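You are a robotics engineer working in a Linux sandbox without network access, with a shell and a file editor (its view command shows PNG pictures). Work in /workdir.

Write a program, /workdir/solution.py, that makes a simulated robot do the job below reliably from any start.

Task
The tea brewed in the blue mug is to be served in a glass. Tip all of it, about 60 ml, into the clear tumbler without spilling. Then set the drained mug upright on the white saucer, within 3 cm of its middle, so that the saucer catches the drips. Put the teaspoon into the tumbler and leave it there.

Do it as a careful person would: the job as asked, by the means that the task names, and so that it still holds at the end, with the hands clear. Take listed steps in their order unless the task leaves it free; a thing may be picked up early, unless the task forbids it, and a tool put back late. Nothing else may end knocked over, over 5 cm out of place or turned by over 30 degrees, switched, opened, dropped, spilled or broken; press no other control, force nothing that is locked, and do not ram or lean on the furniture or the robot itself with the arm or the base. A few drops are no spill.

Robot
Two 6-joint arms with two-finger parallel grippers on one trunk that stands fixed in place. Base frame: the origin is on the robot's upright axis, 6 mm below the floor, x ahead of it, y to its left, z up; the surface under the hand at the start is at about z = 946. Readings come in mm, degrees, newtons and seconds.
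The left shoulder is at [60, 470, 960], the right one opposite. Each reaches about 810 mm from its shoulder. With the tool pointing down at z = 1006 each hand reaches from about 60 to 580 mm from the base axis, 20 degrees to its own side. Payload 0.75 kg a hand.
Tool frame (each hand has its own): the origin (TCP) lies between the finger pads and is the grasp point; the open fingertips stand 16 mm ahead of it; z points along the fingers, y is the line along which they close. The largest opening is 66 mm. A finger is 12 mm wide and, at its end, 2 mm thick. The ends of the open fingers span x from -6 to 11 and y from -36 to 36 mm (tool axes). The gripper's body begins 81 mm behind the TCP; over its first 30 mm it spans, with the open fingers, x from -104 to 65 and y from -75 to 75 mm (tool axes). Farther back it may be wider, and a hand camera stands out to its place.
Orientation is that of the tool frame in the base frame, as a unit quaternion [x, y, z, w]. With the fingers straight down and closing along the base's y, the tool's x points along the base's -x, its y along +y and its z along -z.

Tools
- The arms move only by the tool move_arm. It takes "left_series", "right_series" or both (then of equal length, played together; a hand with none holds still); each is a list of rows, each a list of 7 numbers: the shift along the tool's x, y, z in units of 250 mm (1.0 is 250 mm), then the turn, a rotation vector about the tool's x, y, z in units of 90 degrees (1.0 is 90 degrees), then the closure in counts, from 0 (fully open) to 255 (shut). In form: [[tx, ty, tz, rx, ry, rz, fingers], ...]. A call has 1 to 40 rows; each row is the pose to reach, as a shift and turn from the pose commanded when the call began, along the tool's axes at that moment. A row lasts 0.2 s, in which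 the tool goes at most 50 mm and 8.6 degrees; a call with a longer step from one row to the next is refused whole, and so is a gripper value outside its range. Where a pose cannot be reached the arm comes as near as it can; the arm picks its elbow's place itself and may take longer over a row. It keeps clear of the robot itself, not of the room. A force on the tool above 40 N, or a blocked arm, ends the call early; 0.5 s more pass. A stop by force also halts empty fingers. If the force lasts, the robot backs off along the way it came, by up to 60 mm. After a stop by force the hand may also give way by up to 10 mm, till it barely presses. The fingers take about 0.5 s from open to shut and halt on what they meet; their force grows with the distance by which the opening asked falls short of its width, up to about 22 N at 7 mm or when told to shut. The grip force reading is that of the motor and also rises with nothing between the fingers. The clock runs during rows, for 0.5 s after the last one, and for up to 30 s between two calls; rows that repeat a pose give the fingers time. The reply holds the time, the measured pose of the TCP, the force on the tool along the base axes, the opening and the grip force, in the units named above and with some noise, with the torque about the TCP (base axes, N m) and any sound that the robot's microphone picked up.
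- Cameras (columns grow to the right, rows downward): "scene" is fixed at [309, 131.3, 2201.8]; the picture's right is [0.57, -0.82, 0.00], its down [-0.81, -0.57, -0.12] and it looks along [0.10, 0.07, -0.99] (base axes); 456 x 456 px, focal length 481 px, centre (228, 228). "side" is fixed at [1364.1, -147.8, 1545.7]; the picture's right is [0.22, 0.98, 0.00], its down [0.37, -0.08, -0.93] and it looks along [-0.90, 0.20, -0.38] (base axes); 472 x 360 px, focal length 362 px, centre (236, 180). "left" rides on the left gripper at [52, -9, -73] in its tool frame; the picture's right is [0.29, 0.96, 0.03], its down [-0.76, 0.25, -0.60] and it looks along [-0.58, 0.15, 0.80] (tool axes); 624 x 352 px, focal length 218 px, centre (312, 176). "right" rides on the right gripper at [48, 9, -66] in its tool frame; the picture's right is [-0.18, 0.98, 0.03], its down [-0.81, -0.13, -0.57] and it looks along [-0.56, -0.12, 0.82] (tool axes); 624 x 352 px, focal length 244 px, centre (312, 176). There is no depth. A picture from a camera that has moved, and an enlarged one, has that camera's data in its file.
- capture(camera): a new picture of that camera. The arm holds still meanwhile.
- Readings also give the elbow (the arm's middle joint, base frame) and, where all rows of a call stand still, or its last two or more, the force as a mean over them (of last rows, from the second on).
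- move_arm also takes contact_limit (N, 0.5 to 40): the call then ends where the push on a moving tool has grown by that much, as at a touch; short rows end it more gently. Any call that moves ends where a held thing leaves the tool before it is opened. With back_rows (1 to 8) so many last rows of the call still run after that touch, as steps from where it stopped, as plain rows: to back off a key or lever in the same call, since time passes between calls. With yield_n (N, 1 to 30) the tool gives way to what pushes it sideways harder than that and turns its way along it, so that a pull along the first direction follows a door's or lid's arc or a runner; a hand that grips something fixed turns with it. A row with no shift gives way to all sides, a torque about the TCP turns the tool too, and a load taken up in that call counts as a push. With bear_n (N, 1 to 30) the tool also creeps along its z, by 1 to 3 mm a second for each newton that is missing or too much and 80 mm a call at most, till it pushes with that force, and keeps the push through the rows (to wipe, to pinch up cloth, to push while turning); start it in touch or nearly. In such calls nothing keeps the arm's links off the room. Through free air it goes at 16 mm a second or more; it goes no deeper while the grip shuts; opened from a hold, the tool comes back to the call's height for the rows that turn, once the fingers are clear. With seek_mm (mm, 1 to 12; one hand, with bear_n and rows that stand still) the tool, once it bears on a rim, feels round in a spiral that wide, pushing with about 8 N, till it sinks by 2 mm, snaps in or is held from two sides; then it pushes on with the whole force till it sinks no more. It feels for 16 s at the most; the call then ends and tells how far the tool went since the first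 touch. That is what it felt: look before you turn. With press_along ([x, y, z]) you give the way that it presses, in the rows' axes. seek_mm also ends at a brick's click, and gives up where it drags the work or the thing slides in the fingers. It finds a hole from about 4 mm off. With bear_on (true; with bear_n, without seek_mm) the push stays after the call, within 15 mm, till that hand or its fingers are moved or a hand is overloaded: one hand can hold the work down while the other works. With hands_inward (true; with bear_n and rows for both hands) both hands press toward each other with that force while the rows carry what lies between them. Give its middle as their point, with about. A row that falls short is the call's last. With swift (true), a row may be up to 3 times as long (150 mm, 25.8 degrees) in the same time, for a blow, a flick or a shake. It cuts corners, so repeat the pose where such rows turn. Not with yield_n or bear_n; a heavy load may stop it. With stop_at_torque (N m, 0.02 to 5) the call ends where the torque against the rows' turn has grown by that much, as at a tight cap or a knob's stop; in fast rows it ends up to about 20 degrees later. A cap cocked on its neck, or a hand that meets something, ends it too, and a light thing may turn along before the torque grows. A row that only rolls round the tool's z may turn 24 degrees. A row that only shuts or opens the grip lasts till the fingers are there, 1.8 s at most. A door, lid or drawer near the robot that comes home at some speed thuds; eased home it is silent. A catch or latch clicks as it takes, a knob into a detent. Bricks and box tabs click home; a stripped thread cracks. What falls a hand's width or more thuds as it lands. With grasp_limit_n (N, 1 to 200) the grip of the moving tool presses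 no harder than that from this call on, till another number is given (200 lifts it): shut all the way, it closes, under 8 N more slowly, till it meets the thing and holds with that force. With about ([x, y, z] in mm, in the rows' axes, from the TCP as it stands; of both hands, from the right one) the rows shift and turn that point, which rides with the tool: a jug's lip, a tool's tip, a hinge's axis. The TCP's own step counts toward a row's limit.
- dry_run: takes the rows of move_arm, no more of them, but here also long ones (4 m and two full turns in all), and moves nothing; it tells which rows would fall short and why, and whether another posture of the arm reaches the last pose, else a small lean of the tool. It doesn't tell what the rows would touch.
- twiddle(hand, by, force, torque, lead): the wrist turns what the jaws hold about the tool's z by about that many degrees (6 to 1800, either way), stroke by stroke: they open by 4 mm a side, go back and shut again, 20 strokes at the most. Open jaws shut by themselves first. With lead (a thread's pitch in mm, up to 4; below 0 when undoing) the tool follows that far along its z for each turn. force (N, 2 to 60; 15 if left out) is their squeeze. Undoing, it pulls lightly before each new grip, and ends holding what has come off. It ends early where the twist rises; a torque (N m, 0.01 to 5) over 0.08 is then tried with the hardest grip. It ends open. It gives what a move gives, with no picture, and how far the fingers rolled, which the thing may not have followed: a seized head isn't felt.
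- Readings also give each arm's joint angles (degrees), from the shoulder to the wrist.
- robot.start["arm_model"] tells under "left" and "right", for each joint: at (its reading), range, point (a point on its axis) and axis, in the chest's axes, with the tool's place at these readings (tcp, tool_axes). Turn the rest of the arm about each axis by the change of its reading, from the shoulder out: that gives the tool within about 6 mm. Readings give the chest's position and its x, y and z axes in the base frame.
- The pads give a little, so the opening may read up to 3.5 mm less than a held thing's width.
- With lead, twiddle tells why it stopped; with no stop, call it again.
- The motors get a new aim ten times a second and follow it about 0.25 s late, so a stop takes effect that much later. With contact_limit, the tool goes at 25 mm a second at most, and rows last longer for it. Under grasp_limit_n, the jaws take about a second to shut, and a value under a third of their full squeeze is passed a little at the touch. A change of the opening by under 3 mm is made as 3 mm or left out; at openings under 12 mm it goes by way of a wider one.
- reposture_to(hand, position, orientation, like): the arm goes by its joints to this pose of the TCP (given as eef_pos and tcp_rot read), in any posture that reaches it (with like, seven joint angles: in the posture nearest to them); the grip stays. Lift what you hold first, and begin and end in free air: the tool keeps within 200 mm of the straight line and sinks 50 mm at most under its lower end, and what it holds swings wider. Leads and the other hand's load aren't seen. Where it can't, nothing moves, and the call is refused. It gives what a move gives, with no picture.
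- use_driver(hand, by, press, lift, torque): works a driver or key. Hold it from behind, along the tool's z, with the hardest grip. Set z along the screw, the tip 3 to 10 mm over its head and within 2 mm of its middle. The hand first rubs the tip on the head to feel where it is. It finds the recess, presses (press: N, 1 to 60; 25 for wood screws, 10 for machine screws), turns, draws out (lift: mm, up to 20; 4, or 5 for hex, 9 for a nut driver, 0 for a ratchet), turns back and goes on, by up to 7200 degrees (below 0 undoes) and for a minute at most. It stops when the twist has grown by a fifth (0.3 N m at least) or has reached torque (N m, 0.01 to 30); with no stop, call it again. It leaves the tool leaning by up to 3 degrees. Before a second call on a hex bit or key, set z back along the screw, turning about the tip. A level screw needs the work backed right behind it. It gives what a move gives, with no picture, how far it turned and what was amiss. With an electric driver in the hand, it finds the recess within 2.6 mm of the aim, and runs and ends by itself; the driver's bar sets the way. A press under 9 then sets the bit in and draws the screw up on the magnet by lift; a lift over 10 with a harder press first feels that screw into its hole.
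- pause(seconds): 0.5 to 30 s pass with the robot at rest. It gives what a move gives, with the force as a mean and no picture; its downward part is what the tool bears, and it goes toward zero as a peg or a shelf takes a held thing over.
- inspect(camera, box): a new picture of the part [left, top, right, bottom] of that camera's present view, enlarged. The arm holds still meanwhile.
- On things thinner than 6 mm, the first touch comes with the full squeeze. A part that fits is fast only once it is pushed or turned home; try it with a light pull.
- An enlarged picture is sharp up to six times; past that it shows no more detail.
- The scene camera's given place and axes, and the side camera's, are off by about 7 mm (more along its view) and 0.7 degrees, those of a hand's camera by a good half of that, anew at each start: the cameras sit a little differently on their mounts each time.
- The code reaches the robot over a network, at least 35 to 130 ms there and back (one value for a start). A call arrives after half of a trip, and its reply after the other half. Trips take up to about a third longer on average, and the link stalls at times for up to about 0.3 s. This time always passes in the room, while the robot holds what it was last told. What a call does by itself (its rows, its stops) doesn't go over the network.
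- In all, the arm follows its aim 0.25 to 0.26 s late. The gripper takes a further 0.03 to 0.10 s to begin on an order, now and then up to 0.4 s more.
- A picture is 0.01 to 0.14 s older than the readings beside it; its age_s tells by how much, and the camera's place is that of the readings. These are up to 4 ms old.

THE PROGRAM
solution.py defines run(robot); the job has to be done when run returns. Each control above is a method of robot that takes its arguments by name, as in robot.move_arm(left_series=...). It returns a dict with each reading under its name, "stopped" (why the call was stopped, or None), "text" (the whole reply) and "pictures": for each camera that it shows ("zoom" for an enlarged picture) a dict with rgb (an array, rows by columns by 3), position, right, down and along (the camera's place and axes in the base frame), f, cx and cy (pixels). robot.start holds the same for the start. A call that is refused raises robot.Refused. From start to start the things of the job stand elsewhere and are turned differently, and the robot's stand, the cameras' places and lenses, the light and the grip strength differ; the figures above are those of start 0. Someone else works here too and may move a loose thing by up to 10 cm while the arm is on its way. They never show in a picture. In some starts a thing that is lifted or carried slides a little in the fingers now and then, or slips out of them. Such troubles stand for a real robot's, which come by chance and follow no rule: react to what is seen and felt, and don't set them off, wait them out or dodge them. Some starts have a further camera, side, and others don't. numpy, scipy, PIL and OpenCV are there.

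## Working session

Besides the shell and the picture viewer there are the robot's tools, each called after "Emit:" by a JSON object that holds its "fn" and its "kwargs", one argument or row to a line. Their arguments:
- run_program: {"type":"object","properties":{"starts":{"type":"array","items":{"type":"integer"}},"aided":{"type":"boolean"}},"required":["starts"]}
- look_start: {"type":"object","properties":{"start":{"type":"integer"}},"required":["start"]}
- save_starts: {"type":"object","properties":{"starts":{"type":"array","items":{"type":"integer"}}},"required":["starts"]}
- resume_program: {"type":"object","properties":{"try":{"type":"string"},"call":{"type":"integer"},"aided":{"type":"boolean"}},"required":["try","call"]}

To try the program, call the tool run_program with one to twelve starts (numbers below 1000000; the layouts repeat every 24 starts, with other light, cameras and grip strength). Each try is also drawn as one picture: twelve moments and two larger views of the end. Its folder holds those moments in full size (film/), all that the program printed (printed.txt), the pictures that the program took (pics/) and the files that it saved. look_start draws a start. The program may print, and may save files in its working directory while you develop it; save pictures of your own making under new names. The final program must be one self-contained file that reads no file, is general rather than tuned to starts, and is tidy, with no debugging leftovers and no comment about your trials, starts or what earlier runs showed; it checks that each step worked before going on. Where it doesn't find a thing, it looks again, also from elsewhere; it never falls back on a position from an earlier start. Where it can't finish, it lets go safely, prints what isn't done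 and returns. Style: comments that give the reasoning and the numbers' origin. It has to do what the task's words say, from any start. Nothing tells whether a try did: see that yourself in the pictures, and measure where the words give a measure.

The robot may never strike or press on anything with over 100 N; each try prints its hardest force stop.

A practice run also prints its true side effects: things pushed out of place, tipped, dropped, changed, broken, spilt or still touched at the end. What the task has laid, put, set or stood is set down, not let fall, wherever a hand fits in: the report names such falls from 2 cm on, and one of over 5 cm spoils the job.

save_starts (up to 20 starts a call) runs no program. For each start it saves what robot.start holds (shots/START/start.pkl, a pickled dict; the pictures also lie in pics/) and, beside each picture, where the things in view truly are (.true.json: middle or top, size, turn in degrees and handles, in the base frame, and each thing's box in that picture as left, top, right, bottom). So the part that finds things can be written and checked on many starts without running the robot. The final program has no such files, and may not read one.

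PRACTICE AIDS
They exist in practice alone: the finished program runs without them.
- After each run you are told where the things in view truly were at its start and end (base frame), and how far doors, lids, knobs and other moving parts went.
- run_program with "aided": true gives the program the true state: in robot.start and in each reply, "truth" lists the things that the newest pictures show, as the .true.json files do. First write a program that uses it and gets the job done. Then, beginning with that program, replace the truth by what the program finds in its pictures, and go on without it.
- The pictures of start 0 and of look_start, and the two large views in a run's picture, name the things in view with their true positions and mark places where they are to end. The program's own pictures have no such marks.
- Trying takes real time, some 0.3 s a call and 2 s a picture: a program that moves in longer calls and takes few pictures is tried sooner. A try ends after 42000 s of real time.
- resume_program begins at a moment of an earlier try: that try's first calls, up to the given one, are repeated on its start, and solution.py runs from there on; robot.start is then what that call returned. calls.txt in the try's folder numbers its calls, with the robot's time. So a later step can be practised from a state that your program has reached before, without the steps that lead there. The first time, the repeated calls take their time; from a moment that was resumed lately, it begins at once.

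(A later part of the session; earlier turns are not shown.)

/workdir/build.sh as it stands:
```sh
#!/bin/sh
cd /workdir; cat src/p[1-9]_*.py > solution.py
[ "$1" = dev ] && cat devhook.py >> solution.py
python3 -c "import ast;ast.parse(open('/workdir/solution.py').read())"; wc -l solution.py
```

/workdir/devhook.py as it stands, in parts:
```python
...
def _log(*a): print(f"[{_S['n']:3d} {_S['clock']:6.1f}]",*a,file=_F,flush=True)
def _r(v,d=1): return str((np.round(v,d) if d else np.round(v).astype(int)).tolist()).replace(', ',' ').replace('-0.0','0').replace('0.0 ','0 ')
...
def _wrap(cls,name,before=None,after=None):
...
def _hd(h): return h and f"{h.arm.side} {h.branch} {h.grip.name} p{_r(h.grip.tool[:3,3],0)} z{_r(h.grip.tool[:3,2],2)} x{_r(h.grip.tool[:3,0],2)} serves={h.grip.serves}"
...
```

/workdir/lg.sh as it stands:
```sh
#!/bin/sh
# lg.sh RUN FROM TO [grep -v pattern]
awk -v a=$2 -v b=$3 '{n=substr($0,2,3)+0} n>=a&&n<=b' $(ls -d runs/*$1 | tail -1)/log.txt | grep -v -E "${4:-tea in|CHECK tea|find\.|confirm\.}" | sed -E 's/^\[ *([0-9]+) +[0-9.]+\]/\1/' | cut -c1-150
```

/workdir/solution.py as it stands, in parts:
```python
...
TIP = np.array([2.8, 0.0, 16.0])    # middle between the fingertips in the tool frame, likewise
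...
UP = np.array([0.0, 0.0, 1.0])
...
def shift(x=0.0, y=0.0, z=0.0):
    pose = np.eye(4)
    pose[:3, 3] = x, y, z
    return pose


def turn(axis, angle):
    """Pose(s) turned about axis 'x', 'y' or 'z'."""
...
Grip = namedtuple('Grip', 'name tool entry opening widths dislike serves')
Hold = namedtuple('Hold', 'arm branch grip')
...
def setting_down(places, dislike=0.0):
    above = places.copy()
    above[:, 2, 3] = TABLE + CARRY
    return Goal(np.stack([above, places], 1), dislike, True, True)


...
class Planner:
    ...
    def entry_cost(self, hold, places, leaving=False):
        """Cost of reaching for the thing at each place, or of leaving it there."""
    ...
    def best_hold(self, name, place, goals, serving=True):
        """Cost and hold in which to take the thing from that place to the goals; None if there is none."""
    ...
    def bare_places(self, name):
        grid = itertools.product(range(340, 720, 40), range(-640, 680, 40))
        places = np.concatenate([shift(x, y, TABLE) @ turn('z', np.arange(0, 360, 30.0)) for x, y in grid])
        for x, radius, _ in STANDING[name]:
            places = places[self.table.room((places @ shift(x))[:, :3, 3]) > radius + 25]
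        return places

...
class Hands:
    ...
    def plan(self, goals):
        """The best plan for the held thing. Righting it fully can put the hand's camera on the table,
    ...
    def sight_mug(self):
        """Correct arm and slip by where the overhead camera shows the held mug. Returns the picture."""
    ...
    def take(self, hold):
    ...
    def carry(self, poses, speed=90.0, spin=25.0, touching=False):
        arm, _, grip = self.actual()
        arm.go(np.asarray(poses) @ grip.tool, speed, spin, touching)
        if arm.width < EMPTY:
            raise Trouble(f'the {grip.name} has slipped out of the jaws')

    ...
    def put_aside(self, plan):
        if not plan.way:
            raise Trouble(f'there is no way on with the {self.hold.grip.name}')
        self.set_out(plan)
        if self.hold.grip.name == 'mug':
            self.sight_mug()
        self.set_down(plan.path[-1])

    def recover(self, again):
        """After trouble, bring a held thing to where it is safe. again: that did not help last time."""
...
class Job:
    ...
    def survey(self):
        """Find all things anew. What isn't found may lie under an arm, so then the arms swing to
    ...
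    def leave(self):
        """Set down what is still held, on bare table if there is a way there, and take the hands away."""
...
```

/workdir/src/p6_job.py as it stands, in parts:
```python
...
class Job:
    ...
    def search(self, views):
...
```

```bash
cd /workdir && ./lg.sh 023_start8 22 35 | grep -v -E "fit|held" | cut -c1-140; cat > sl.py <<'E'
import sys,glob,re
# slip history of mug holds
for d in sorted(sum([glob.glob(f'runs/{a}*') for a in sys.argv[1:]],[])):
    out=[];w=None;mug=False;bh=''
    for l in open(d+'/log.txt'):
        t=l[13:].strip()
        if t.startswith('best_hold') and 'None' not in t: bh=t
        if t.startswith('HOLD'): bh=t
        m=re.search(r' w ([\d.]+)',t)
        if m: w=m.group(1)
        if t.startswith('open 0.0'): w=t.split()[2]
        if t=='== lift':
            mug=' mug ' in bh
            if mug: out.append('\n  '+re.findall(r'z\[.*? ([-\d.]+)\]',bh)[0]+('' if 'True' in bh else 'R')+' w'+w)
        if mug and t.startswith('learn') and 'slip [' in t:
            v=[round(float(x)) for x in re.findall(r'slip \[(.*?)\]',t)[0].split()]
            s=f'{w}:{v[0]},{v[2]}|{v[3]},{v[4]},{v[5]}';out.append(s)
    print(d[5:],' '.join(out))
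E
python3 sl.py 022 023
```

```text
22  move r 5 at [623 -86 995] off [-0.4 0.6 0.4 0.1 -0.7 -0.5] q [42 43 54 -46 43 63] w 24.1 
23    TRUTH blue mug [640, -30, 984] -104 0 [937, 1032] [[627, -82, 992]]
23  move r 2 at [627 -84 998] off [0.1 2.1 -0.5 0.4 -0.8 0.1] q [42 44 53 -45 43 62] w 16.1 T
24    TRUTH blue mug [641, -29, 987] -105 6 [933, 1040] [[628, -81, 992]]
24  open 0.0 10.5
25 == lift
26    TRUTH blue mug [621, -74, 987] -105 7 [933, 1041] [[608, -126, 993]]
26  move r 11 at [608 -130 998] off [-1.0 3.0 -0.5 0.3 -0.5 -0.2] q [40 33 71 -51 36 69] w 10.5 T
27    TRUTH blue mug [601, -74, 1034] -88 31 [971, 1096] [[607, -127, 1042]]
27  move r 6 at [609 -131 1046] off [0.3 2.5 2.2 0.1 -1.2 0.2] q [40 31 66 -44 40 60] w 7.6 
28   learn right d [-0.6 -2.6 -2.3 -0.2 0.6 -0.6] res [1.5 0.7 4.1 -0.2 0.4 0.0] slip [0.1 -0.3 0.3 3.8 30.8 1.0] sc 6.3
29    TRUTH blue mug [597, -73, 1029] -84 2 [980, 1078] [[603, -126, 1037]]
29  move r 7 at [606 -132 1047] off [-2.7 0.9 3.6 0.1 -0.3 0.3] q [41 30 88 -123 37 135] w 7.6 
29 plan 3.09 1.0 (1, '[551 -44 1121]')
29 plan 3.05 0.5 (1, '[540 -120 940]')
30    TRUTH blue mug [598, -74, 1028] -84 2 [979, 1077] [[604, -127, 1036]]
31    TRUTH blue mug [560, -86, 1022] -84 3 [972, 1073] [[565, -139, 1031]]
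31  move r 3 at [568 -144 1042] off [0.1 0.8 -2.1 -0.9 -0.4 0.3] q [43 24 98 -124 42 138] w 7.6 
31 == pour
32    TRUTH blue mug [559, -86, 1023] -84 3 [973, 1073] [[565, -139, 1032]]
32  move r 1 at [567 -144 1042] off [-0.7 0.4 -1.3 -0.9 -0.4 0.4] q [43 24 98 -124 42 138] w 7.6 
33   learn right d [-0.3 -0.1 -1.6 0.2 0.5 0.2] res [0.1 0.1 0.7 -0.1 0.4 0.2] slip [0.2 -0.4 0.2 3.7 32.9 0.7] sc 6.8
34    TRUTH blue mug [559, -86, 1024] -84 3 [973, 1074] [[565, -139, 1032]]
35    TRUTH blue mug [551, -59, 1081] -90 45 [1001, 1162] [[549, -93, 1123]]
35  move r 17 at [549 -96 1130] off [-0.2 -0.7 5.3 0.6 -0.9 0.4] q [48 23 89 -125 46 89] w 7.6 
022_start0 
  -0.77R w9.2 
  -0.77R w8.1 6.3:0,0|-6,-6,-4 6.3:0,0|-7,-6,-4 
  -0.44 w10.2 9.3:0,1|-2,8,-3 9.2:-1,1|-8,12,-6 8.8:-1,1|-8,13,-7 8.8:-2,1|-8,13,-7 8.5:-1,2|-4,16,-6 8.5:-1,2|-2,20,-7 8.5:-1,1|-2,22,-8
022_start1 
  -0.56 w11.4 10.6:-1,1|1,5,-3 10.6:-1,1|0,0,-1 
  -0.44 w11.0 9.8:-1,3|-1,4,-7 9.6:-3,5|2,7,-19 
  -0.44 w10.4 10.4:-1,2|-3,2,0 10.4:-1,2|-5,3,-1 10.4:-1,3|-5,3,-1 10.2:0,3|-5,3,-1 10.0:0,3|-6,6,0 10.0:0,4|-5,4,0 10.0:0,4|-5,2,0
022_start2 
  -0.56 w11.5 10.8:0,1|3,4,-2 10.8:-1,2|3,4,-2 10.4:0,1|2,6,-4 10.4:0,0|1,8,-5 10.1:-1,1|-2,10,-7 10.1:-1,2|-4,9,-8 10.4:-2,2|-4,9,-8
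022_start4 
  -0.56 w12.6 10.9:-1,1|-2,1,-4 10.8:-1,1|-1,2,-4 10.8:-2,1|0,3,-5 10.0:-1,1|4,12,-4 9.9:-2,2|5,15,-5 9.9:-2,2|5,15,-5
022_start6 
  -0.44 w9.6 7.6:0,0|3,20,2 7.6:0,0|3,22,1 7.6:1,0|3,22,1 7.6:1,0|3,22,2 7.2:1,0|3,22,2 7.2:1,0|2,22,1 7.6:1,0|3,26,0
023_start10 
  -0.44 w9.8 9.1:0,1|0,5,-4 8.9:-1,1|-2,8,-4 8.9:0,1|-5,9,-5 8.9:0,1|-5,10,-4 8.9:0,1|-4,9,-5 8.9:0,1|-5,9,-5 8.9:0,1|-5,9,-5
023_start12 
  -0.44 w11.0 9.9:-1,3|0,5,-3 9.9:-1,3|-2,6,-4 
  -0.44 w10.7 9.9:0,2|1,6,-2 9.9:-1,3|-3,7,-4 9.9:-1,3|-5,8,-4 9.6:-1,3|-5,8,-4 9.6:-1,4|-6,9,-5 9.6:-2,4|-6,9,-5 9.6:-2,4|-6,9,-5
023_start13 
  -0.44 w10.0 9.5:0,0|1,2,-6 9.4:0,0|-2,7,-4 9.4:0,1|-5,10,-4 9.4:0,1|-6,10,-4 9.4:-1,1|-4,5,-8 8.8:0,1|-5,12,-6 8.8:0,0|-6,14,-5
023_start16 
  -0.44 w11.5 10.1:-1,2|4,0,-1 10.1:-1,2|3,1,-2 10.1:0,2|1,3,-2 10.1:1,2|1,4,-3 9.8:1,2|-2,8,-7 9.8:2,2|-1,7,-4 9.8:2,2|-1,6,-4
023_start20 
  -0.56 w11.5 9.0:0,0|-2,16,-4 9.0:-1,0|-4,18,-8 
  -0.44 w9.8 9.2:0,1|-2,7,-3 9.0:-1,1|-4,11,-4 9.0:-1,1|-5,12,-4 9.0:-1,1|-5,12,-4 8.7:0,1|-7,16,-6 8.7:0,1|-8,16,-6
023_start3 
  -0.56 w12.5 10.9:-1,1|0,4,-7 10.7:-2,2|0,4,-7 10.7:-2,3|0,3,-7 7.8:-9,10|12,-6,-14
023_start5 
  -0.44 w9.9 8.7:0,1|-2,5,-2 8.7:0,1|-2,6,-4 8.5:-1,1|-4,10,-5 8.5:-1,0|-4,11,-5 8.3:-2,1|-4,12,-5 8.3:-3,1|-5,14,-7 8.3:-3,2|-5,15,-7
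023_start7 
  -0.56 w10.6 7.7:0,2|1,29,2 7.7:0,2|3,30,1 7.7:2,1|3,31,1 7.7:2,1|3,31,1 7.7:2,1|3,31,1 7.7:2,0|3,30,0 7.7:2,0|3,29,1
023_start8 
  -0.56 w10.5 7.6:0,0|4,31,1 7.6:0,0|4,33,1 7.6:0,0|3,33,1 7.6:0,0|3,32,1 7.1:0,-2|2,39,0 7.4:-1,-2|5,39,1 7.4:-1,-2|6,39,1
023_start9 
  -0.44 w10.0 9.2:0,1|1,4,-4 9.2:0,0|0,5,-4 
  -0.44 w10.4 9.6:0,2|1,5,-2 9.6:-1,2|0,6,-4 9.6:-1,2|0,7,-4 9.6:-1,2|-1,7,-4 9.6:-1,3|-1,7,-4 9.2:-2,3|-1,6,-4 9.2:-2,3|-2,7,-4
```

```bash
cd /workdir && cp -r src src_bak2 && cat >> devhook.py <<'E'
def _dump(h,goals):
    j=_S['job']
    _pk.dump(dict(arms=[{k:v for k,v in vars(a).items() if k!='robot'} for a in j.arms],places=dict(j.table.places),others=j.table.others,bare=(j.table.bare[0].pose,j.table.bare[0].f,j.table.bare[0].centre,j.table.bare[1].astype('f2')),hold=(j.arms.index(h.hold.arm),h.hold.branch,tuple(h.hold.grip)),drained=j.drained),open(f"p{_S['n']:03d}.pkl",'wb'))
_wrap(Hands,'plan',_dump)
_wrap(Hands,'take',lambda s,h:_log('HOLD',_hd(h)))
E
cat > x1.py <<'E'
def _through(radius, height, depth, yaw, pitch, roll):
    return shift(radius, 0, height) @ turn('y',roll) @ turn('z', yaw) @ turn('y', 90 + pitch) @ shift(*(depth * UP - TIP))
LOOSE=19.0
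def _work(j):
    H,P=j.hands,j.planner
    j.survey()
    m=j.table.places['mug']
    pl=P.bare_places('mug');arm=j.arms[1] if m[1,3]<50 else j.arms[0]
    def mk(depth,pitch,roll):
        r,h={0:(71,55),20:(69,45),10:(70.5,50)}[roll]
        return Grip('mug',_through(r,h,depth,90,pitch,roll),_through(r,min(h,49),12,90,pitch,roll),24.,(5,19),0,True)
    gs=[(c,mk(*c)) for c in [(14,34,0),(26,34,0),(14,34,20),(26,34,20),(28,22,0),(28,22,20),(36,26,20)]]
    w=sum(P.entry_cost(Hold(arm,1,g),pl) for c,g in gs)
    goal=setting_down(pl,w/3+np.linalg.norm(pl[:,:2,3]-m[:2,3],axis=1)/1000)
    c,hold=P.best_hold('mug',m,[goal]);H.take(hold);H.put_aside(H.plan([goal]))
    for c,g in gs:
      try:
        j.survey();m=j.table.places['mug']
        def rep(tag):
            t=_S['truth']['blue mug'];_log('EXP',c,tag,'w',arm.width,'slip',_r(arm.error[9:],0),'true tilt',t['tilt'])
        H.take(Hold(arm,1,g));rep('lift')
        up=shift(z=60)@m
        for k in range(2):
            H.carry([up,up@shift(0,0,50)@turn('y',-40)@shift(0,0,-50),shift(40,0,0)@up,up],60.,20.);H.sight_mug();rep('tilt')
        H.put_aside(H.plan([setting_down(m[None])]))
      except Trouble as e:
        _log('EXP',c,e)
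        if H.hold: H.recover(False)
        j.leave()
Job.work=_work
E
./build.sh dev; cat x1.py >> solution.py
```

```text
1838 solution.py
```

Emit:
{"fn": "run_program", "kwargs": {
  "starts": [8,7,3],
  "aided": true
}}

```text
start 8: the program ran to its end; ended at 116 s after 98 calls; force stops 0; side effects: blue mug is still touched; picture: runs/024_start8/film.png
truly, at the start (base frame, mm): blue mug middle [639.0, -29.0, 984.0], turned -105.0 degrees; tumbler middle [523.0, 36.0, 983.0], turned 124.0 degrees; saucer middle [529.0, -292.0, 947.0], turned -76.0 degrees; teaspoon middle [428.0, 158.0, 944.0], turned -179.0 degrees; bamboo trivet middle [494.0, -536.0, 940.0], turned -108.0 degrees; milk jug middle [680.0, 528.0, 987.0], turned 79.0 degrees
truly, at the end (base frame, mm): blue mug middle [543.0, -127.0, 1070.0], turned -120.0 degrees; tumbler middle [523.0, 36.0, 983.0], turned 124.0 degrees; saucer middle [529.0, -292.0, 947.0], turned -76.0 degrees; teaspoon middle [428.0, 158.0, 944.0], turned -179.0 degrees; bamboo trivet middle [494.0, -536.0, 940.0], turned -108.0 degrees; milk jug middle [680.0, 528.0, 987.0], turned 79.0 degrees
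truly, parts that move: near cable flap turns from 0 (shut) to 100 (open) degrees: -0 at the start, -0 to -0 on the way, -0 at the end; far cable flap turns from 0 (shut) to 100 (open) degrees: -0 at the start, -0 to -0 on the way, -0 at the end
Trouble: row 1 steps farther than a row can; nothing moved
Trouble: row 1 steps farther than a row can; nothing moved
Not done: tip the tea into the tumbler; set the mug on the saucer; put the spoon into the tumbler
clock 115.7 calls 96

start 7: the program ran to its end; ended at 97 s after 90 calls; force stops 7, the hardest at 40 N; side effects: blue mug tipped; blue mug is still touched; picture: runs/024_start7/film.png
truly, at the start (base frame, mm): blue mug middle [613.0, -10.0, 980.0], turned -94.0 degrees; tumbler middle [477.0, 93.0, 979.0], turned 96.0 degrees; saucer middle [490.0, -40.0, 943.0], turned -17.0 degrees; teaspoon middle [518.0, 240.0, 940.0], turned 141.0 degrees; bamboo trivet middle [469.0, -358.0, 937.0], turned -118.0 degrees
truly, at the end (base frame, mm): blue mug middle [600.0, -171.0, 1001.0], turned -97.0 degrees; tumbler middle [477.0, 93.0, 979.0], turned 96.0 degrees; saucer middle [488.0, -40.0, 943.0], turned -17.0 degrees; teaspoon middle [518.0, 240.0, 940.0], turned 141.0 degrees; bamboo trivet middle [469.0, -358.0, 937.0], turned -118.0 degrees; paper napkin middle [734.0, -427.0, 933.0], its own corners [[634.0, -342.0, 935.0], [608.0, -464.0, 933.0], [835.0, -512.0, 933.0], [861.0, -390.0, 933.0]], 100% lying open; near cable flap middle [877.0, 68.0, 930.0], turned to -0.0 degrees (shut 0.0, open 100.0)
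truly, parts that move: near cable flap turns from 0 (shut) to 100 (open) degrees: -0 at the start, -0 to -0 on the way, -0 at the end; far cable flap turns from 0 (shut) to 100 (open) degrees: -0 at the start, -0 to -0 on the way, -0 at the end
Trouble: the right arm stopped in row 5 (right hand): the force on the tool passed its limit at 40 N (the readings are from after the stop); the commanded pose is now the measured one
Trouble: the right arm stopped in row 4 (right hand): the force on the tool passed its limit at 40 N (the readings are from after the stop); the commanded pose is now the measured one
Not done: tip the tea into the tumbler; set the mug on the saucer; put the spoon into the tumbler
clock 97.1 calls 90

start 3: the program ran to its end; ended at 348 s after 294 calls; force stops 0; side effects: blue mug tipped; spilled 59 ml or g; blue mug is still touched; something was spilt; picture: runs/024_start3/film.png
truly, at the start (base frame, mm): blue mug middle [598.0, 223.0, 993.0], turned -79.0 degrees; tumbler middle [585.0, 419.0, 992.0], turned 170.0 degrees; saucer middle [442.0, 167.0, 956.0], turned 92.0 degrees; teaspoon middle [569.0, 626.0, 953.0], turned 167.0 degrees; bamboo trivet middle [529.0, -150.0, 950.0], turned -40.0 degrees
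truly, at the end (base frame, mm): blue mug middle [581.0, 235.0, 1019.0], turned -126.0 degrees; tumbler middle [585.0, 419.0, 992.0], turned 170.0 degrees; saucer middle [442.0, 167.0, 956.0], turned 92.0 degrees; teaspoon middle [569.0, 626.0, 953.0], turned 167.0 degrees; bamboo trivet middle [529.0, -150.0, 950.0], turned -40.0 degrees; near cable flap middle [865.0, 401.0, 943.0], turned to -0.0 degrees (shut 0.0, open 100.0); paper napkin middle [825.0, -112.0, 946.0], its own corners [[709.0, -49.0, 947.0], [709.0, -174.0, 946.0], [941.0, -175.0, 946.0], [941.0, -50.0, 946.0]], 100% lying open
truly, parts that move: near cable flap turns from 0 (shut) to 100 (open) degrees: -0 at the start, -0 to -0 on the way, -0 at the end; far cable flap turns from 0 (shut) to 100 (open) degrees: -0 at the start, -0 to -0 on the way, -0 at the end
Trouble: row 1 steps farther than a row can; nothing moved
Trouble: row 1 steps farther than a row can; nothing moved
Not done: tip the tea into the tumbler; set the mug on the saucer; put the spoon into the tumbler
clock 347.4 calls 292
```

```bash
cd /workdir && for s in 8 7 3; do echo $s; grep -E "EXP|TROUBLE|STOPPED" runs/024_start$s/log.txt | cut -c1-120; done
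```

```text
8
[ 74   72.5] EXP (14, 34, 0) lift w 10.1 slip [-1 0 2 1 2 -5] true tilt 1
[ 77   82.5] EXP (14, 34, 0) tilt w 10.1 slip [-1 0 2 4 -3 -9] true tilt 7
[ 80   93.1] EXP (14, 34, 0) tilt w 9.2 slip [-3 0 3 3 -5 -8] true tilt 21
7
[ 77   73.1] EXP (14, 34, 0) lift w 10.4 slip [-1 0 2 1 3 -5] true tilt 4
[ 78   79.7] STOPPED move_arm stopped in row 23 (right hand): the force on the tool passed its limit at 40 N (the readin
[ 80   83.4] STOPPED move_arm stopped in row 11 (right hand): the force on the tool passed its limit at 40 N (the readin
[ 81   84.3] TROUBLE in carry the right arm stopped in row 11 (right hand): the force on the tool passed its limit at 40
[ 81   84.3] EXP (14, 34, 0) the right arm stopped in row 11 (right hand): the force on the tool passed its limit at 40 
[ 83   86.8] STOPPED move_arm stopped in row 5 (right hand): the force on the tool passed its limit at 40 N (the reading
[ 84   87.5] STOPPED reposture_to stopped (right hand): the force on the tool passed its limit at 40 N (the readings are
[ 85   89.5] STOPPED move_arm stopped in row 5 (right hand): the force on the tool passed its limit at 40 N (the reading
[ 86   90.5] TROUBLE in carry the right arm stopped in row 5 (right hand): the force on the tool passed its limit at 40 
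[ 87   92.8] STOPPED move_arm stopped in row 5 (right hand): the force on the tool passed its limit at 40 N (the reading
[ 89   96.2] STOPPED move_arm stopped in row 4 (right hand): the force on the tool passed its limit at 40 N (the reading
[ 90   97.1] TROUBLE in carry the right arm stopped in row 4 (right hand): the force on the tool passed its limit at 40 
3
[ 73   70.9] EXP (14, 34, 0) lift w 9.9 slip [-2 0 3 -1 -2 -4] true tilt 3
[ 75   76.7] EXP (14, 34, 0) tilt w 9.9 slip [-2 0 3 -3 2 -4] true tilt 3
[ 77   83.1] EXP (14, 34, 0) tilt w 9.9 slip [-2 0 4 -2 -2 -6] true tilt 1
[123  129.2] EXP (26, 34, 0) lift w 9.9 slip [-5 0 9 4 9 -13] true tilt 3
[125  135.0] EXP (26, 34, 0) tilt w 9.9 slip [-4 0 12 4 9 -14] true tilt 3
[127  141.7] EXP (26, 34, 0) tilt w 9.9 slip [-4 0 13 4 9 -15] true tilt 1
[172  187.5] EXP (14, 34, 20) lift w 9.4 slip [0 0 1 -1 6 0] true tilt 1
[174  193.3] EXP (14, 34, 20) tilt w 9.4 slip [0 0 1 -2 5 -2] true tilt 1
[176  199.4] EXP (14, 34, 20) tilt w 9.1 slip [0 0 1 -1 9 -2] true tilt 3
[221  245.9] EXP (26, 34, 20) lift w 7.8 slip [-1 0 2 2 9 -5] true tilt 2
[223  252.1] EXP (26, 34, 20) tilt w 7.8 slip [-1 0 2 2 9 -5] true tilt 2
[225  258.6] EXP (26, 34, 20) tilt w 7.8 slip [-1 0 2 2 9 -6] true tilt 2
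[271  307.1] EXP (28, 22, 0) lift w 9.4 slip [-2 0 4 1 5 -7] true tilt 1
[273  309.5] EXP (28, 22, 0) tilt w 8.6 slip [-1 0 4 -2 8 -8] true tilt 19
[275  310.9] EXP (28, 22, 0) tilt w 8.6 slip [-1 0 5 -3 10 -9] true tilt 20
```

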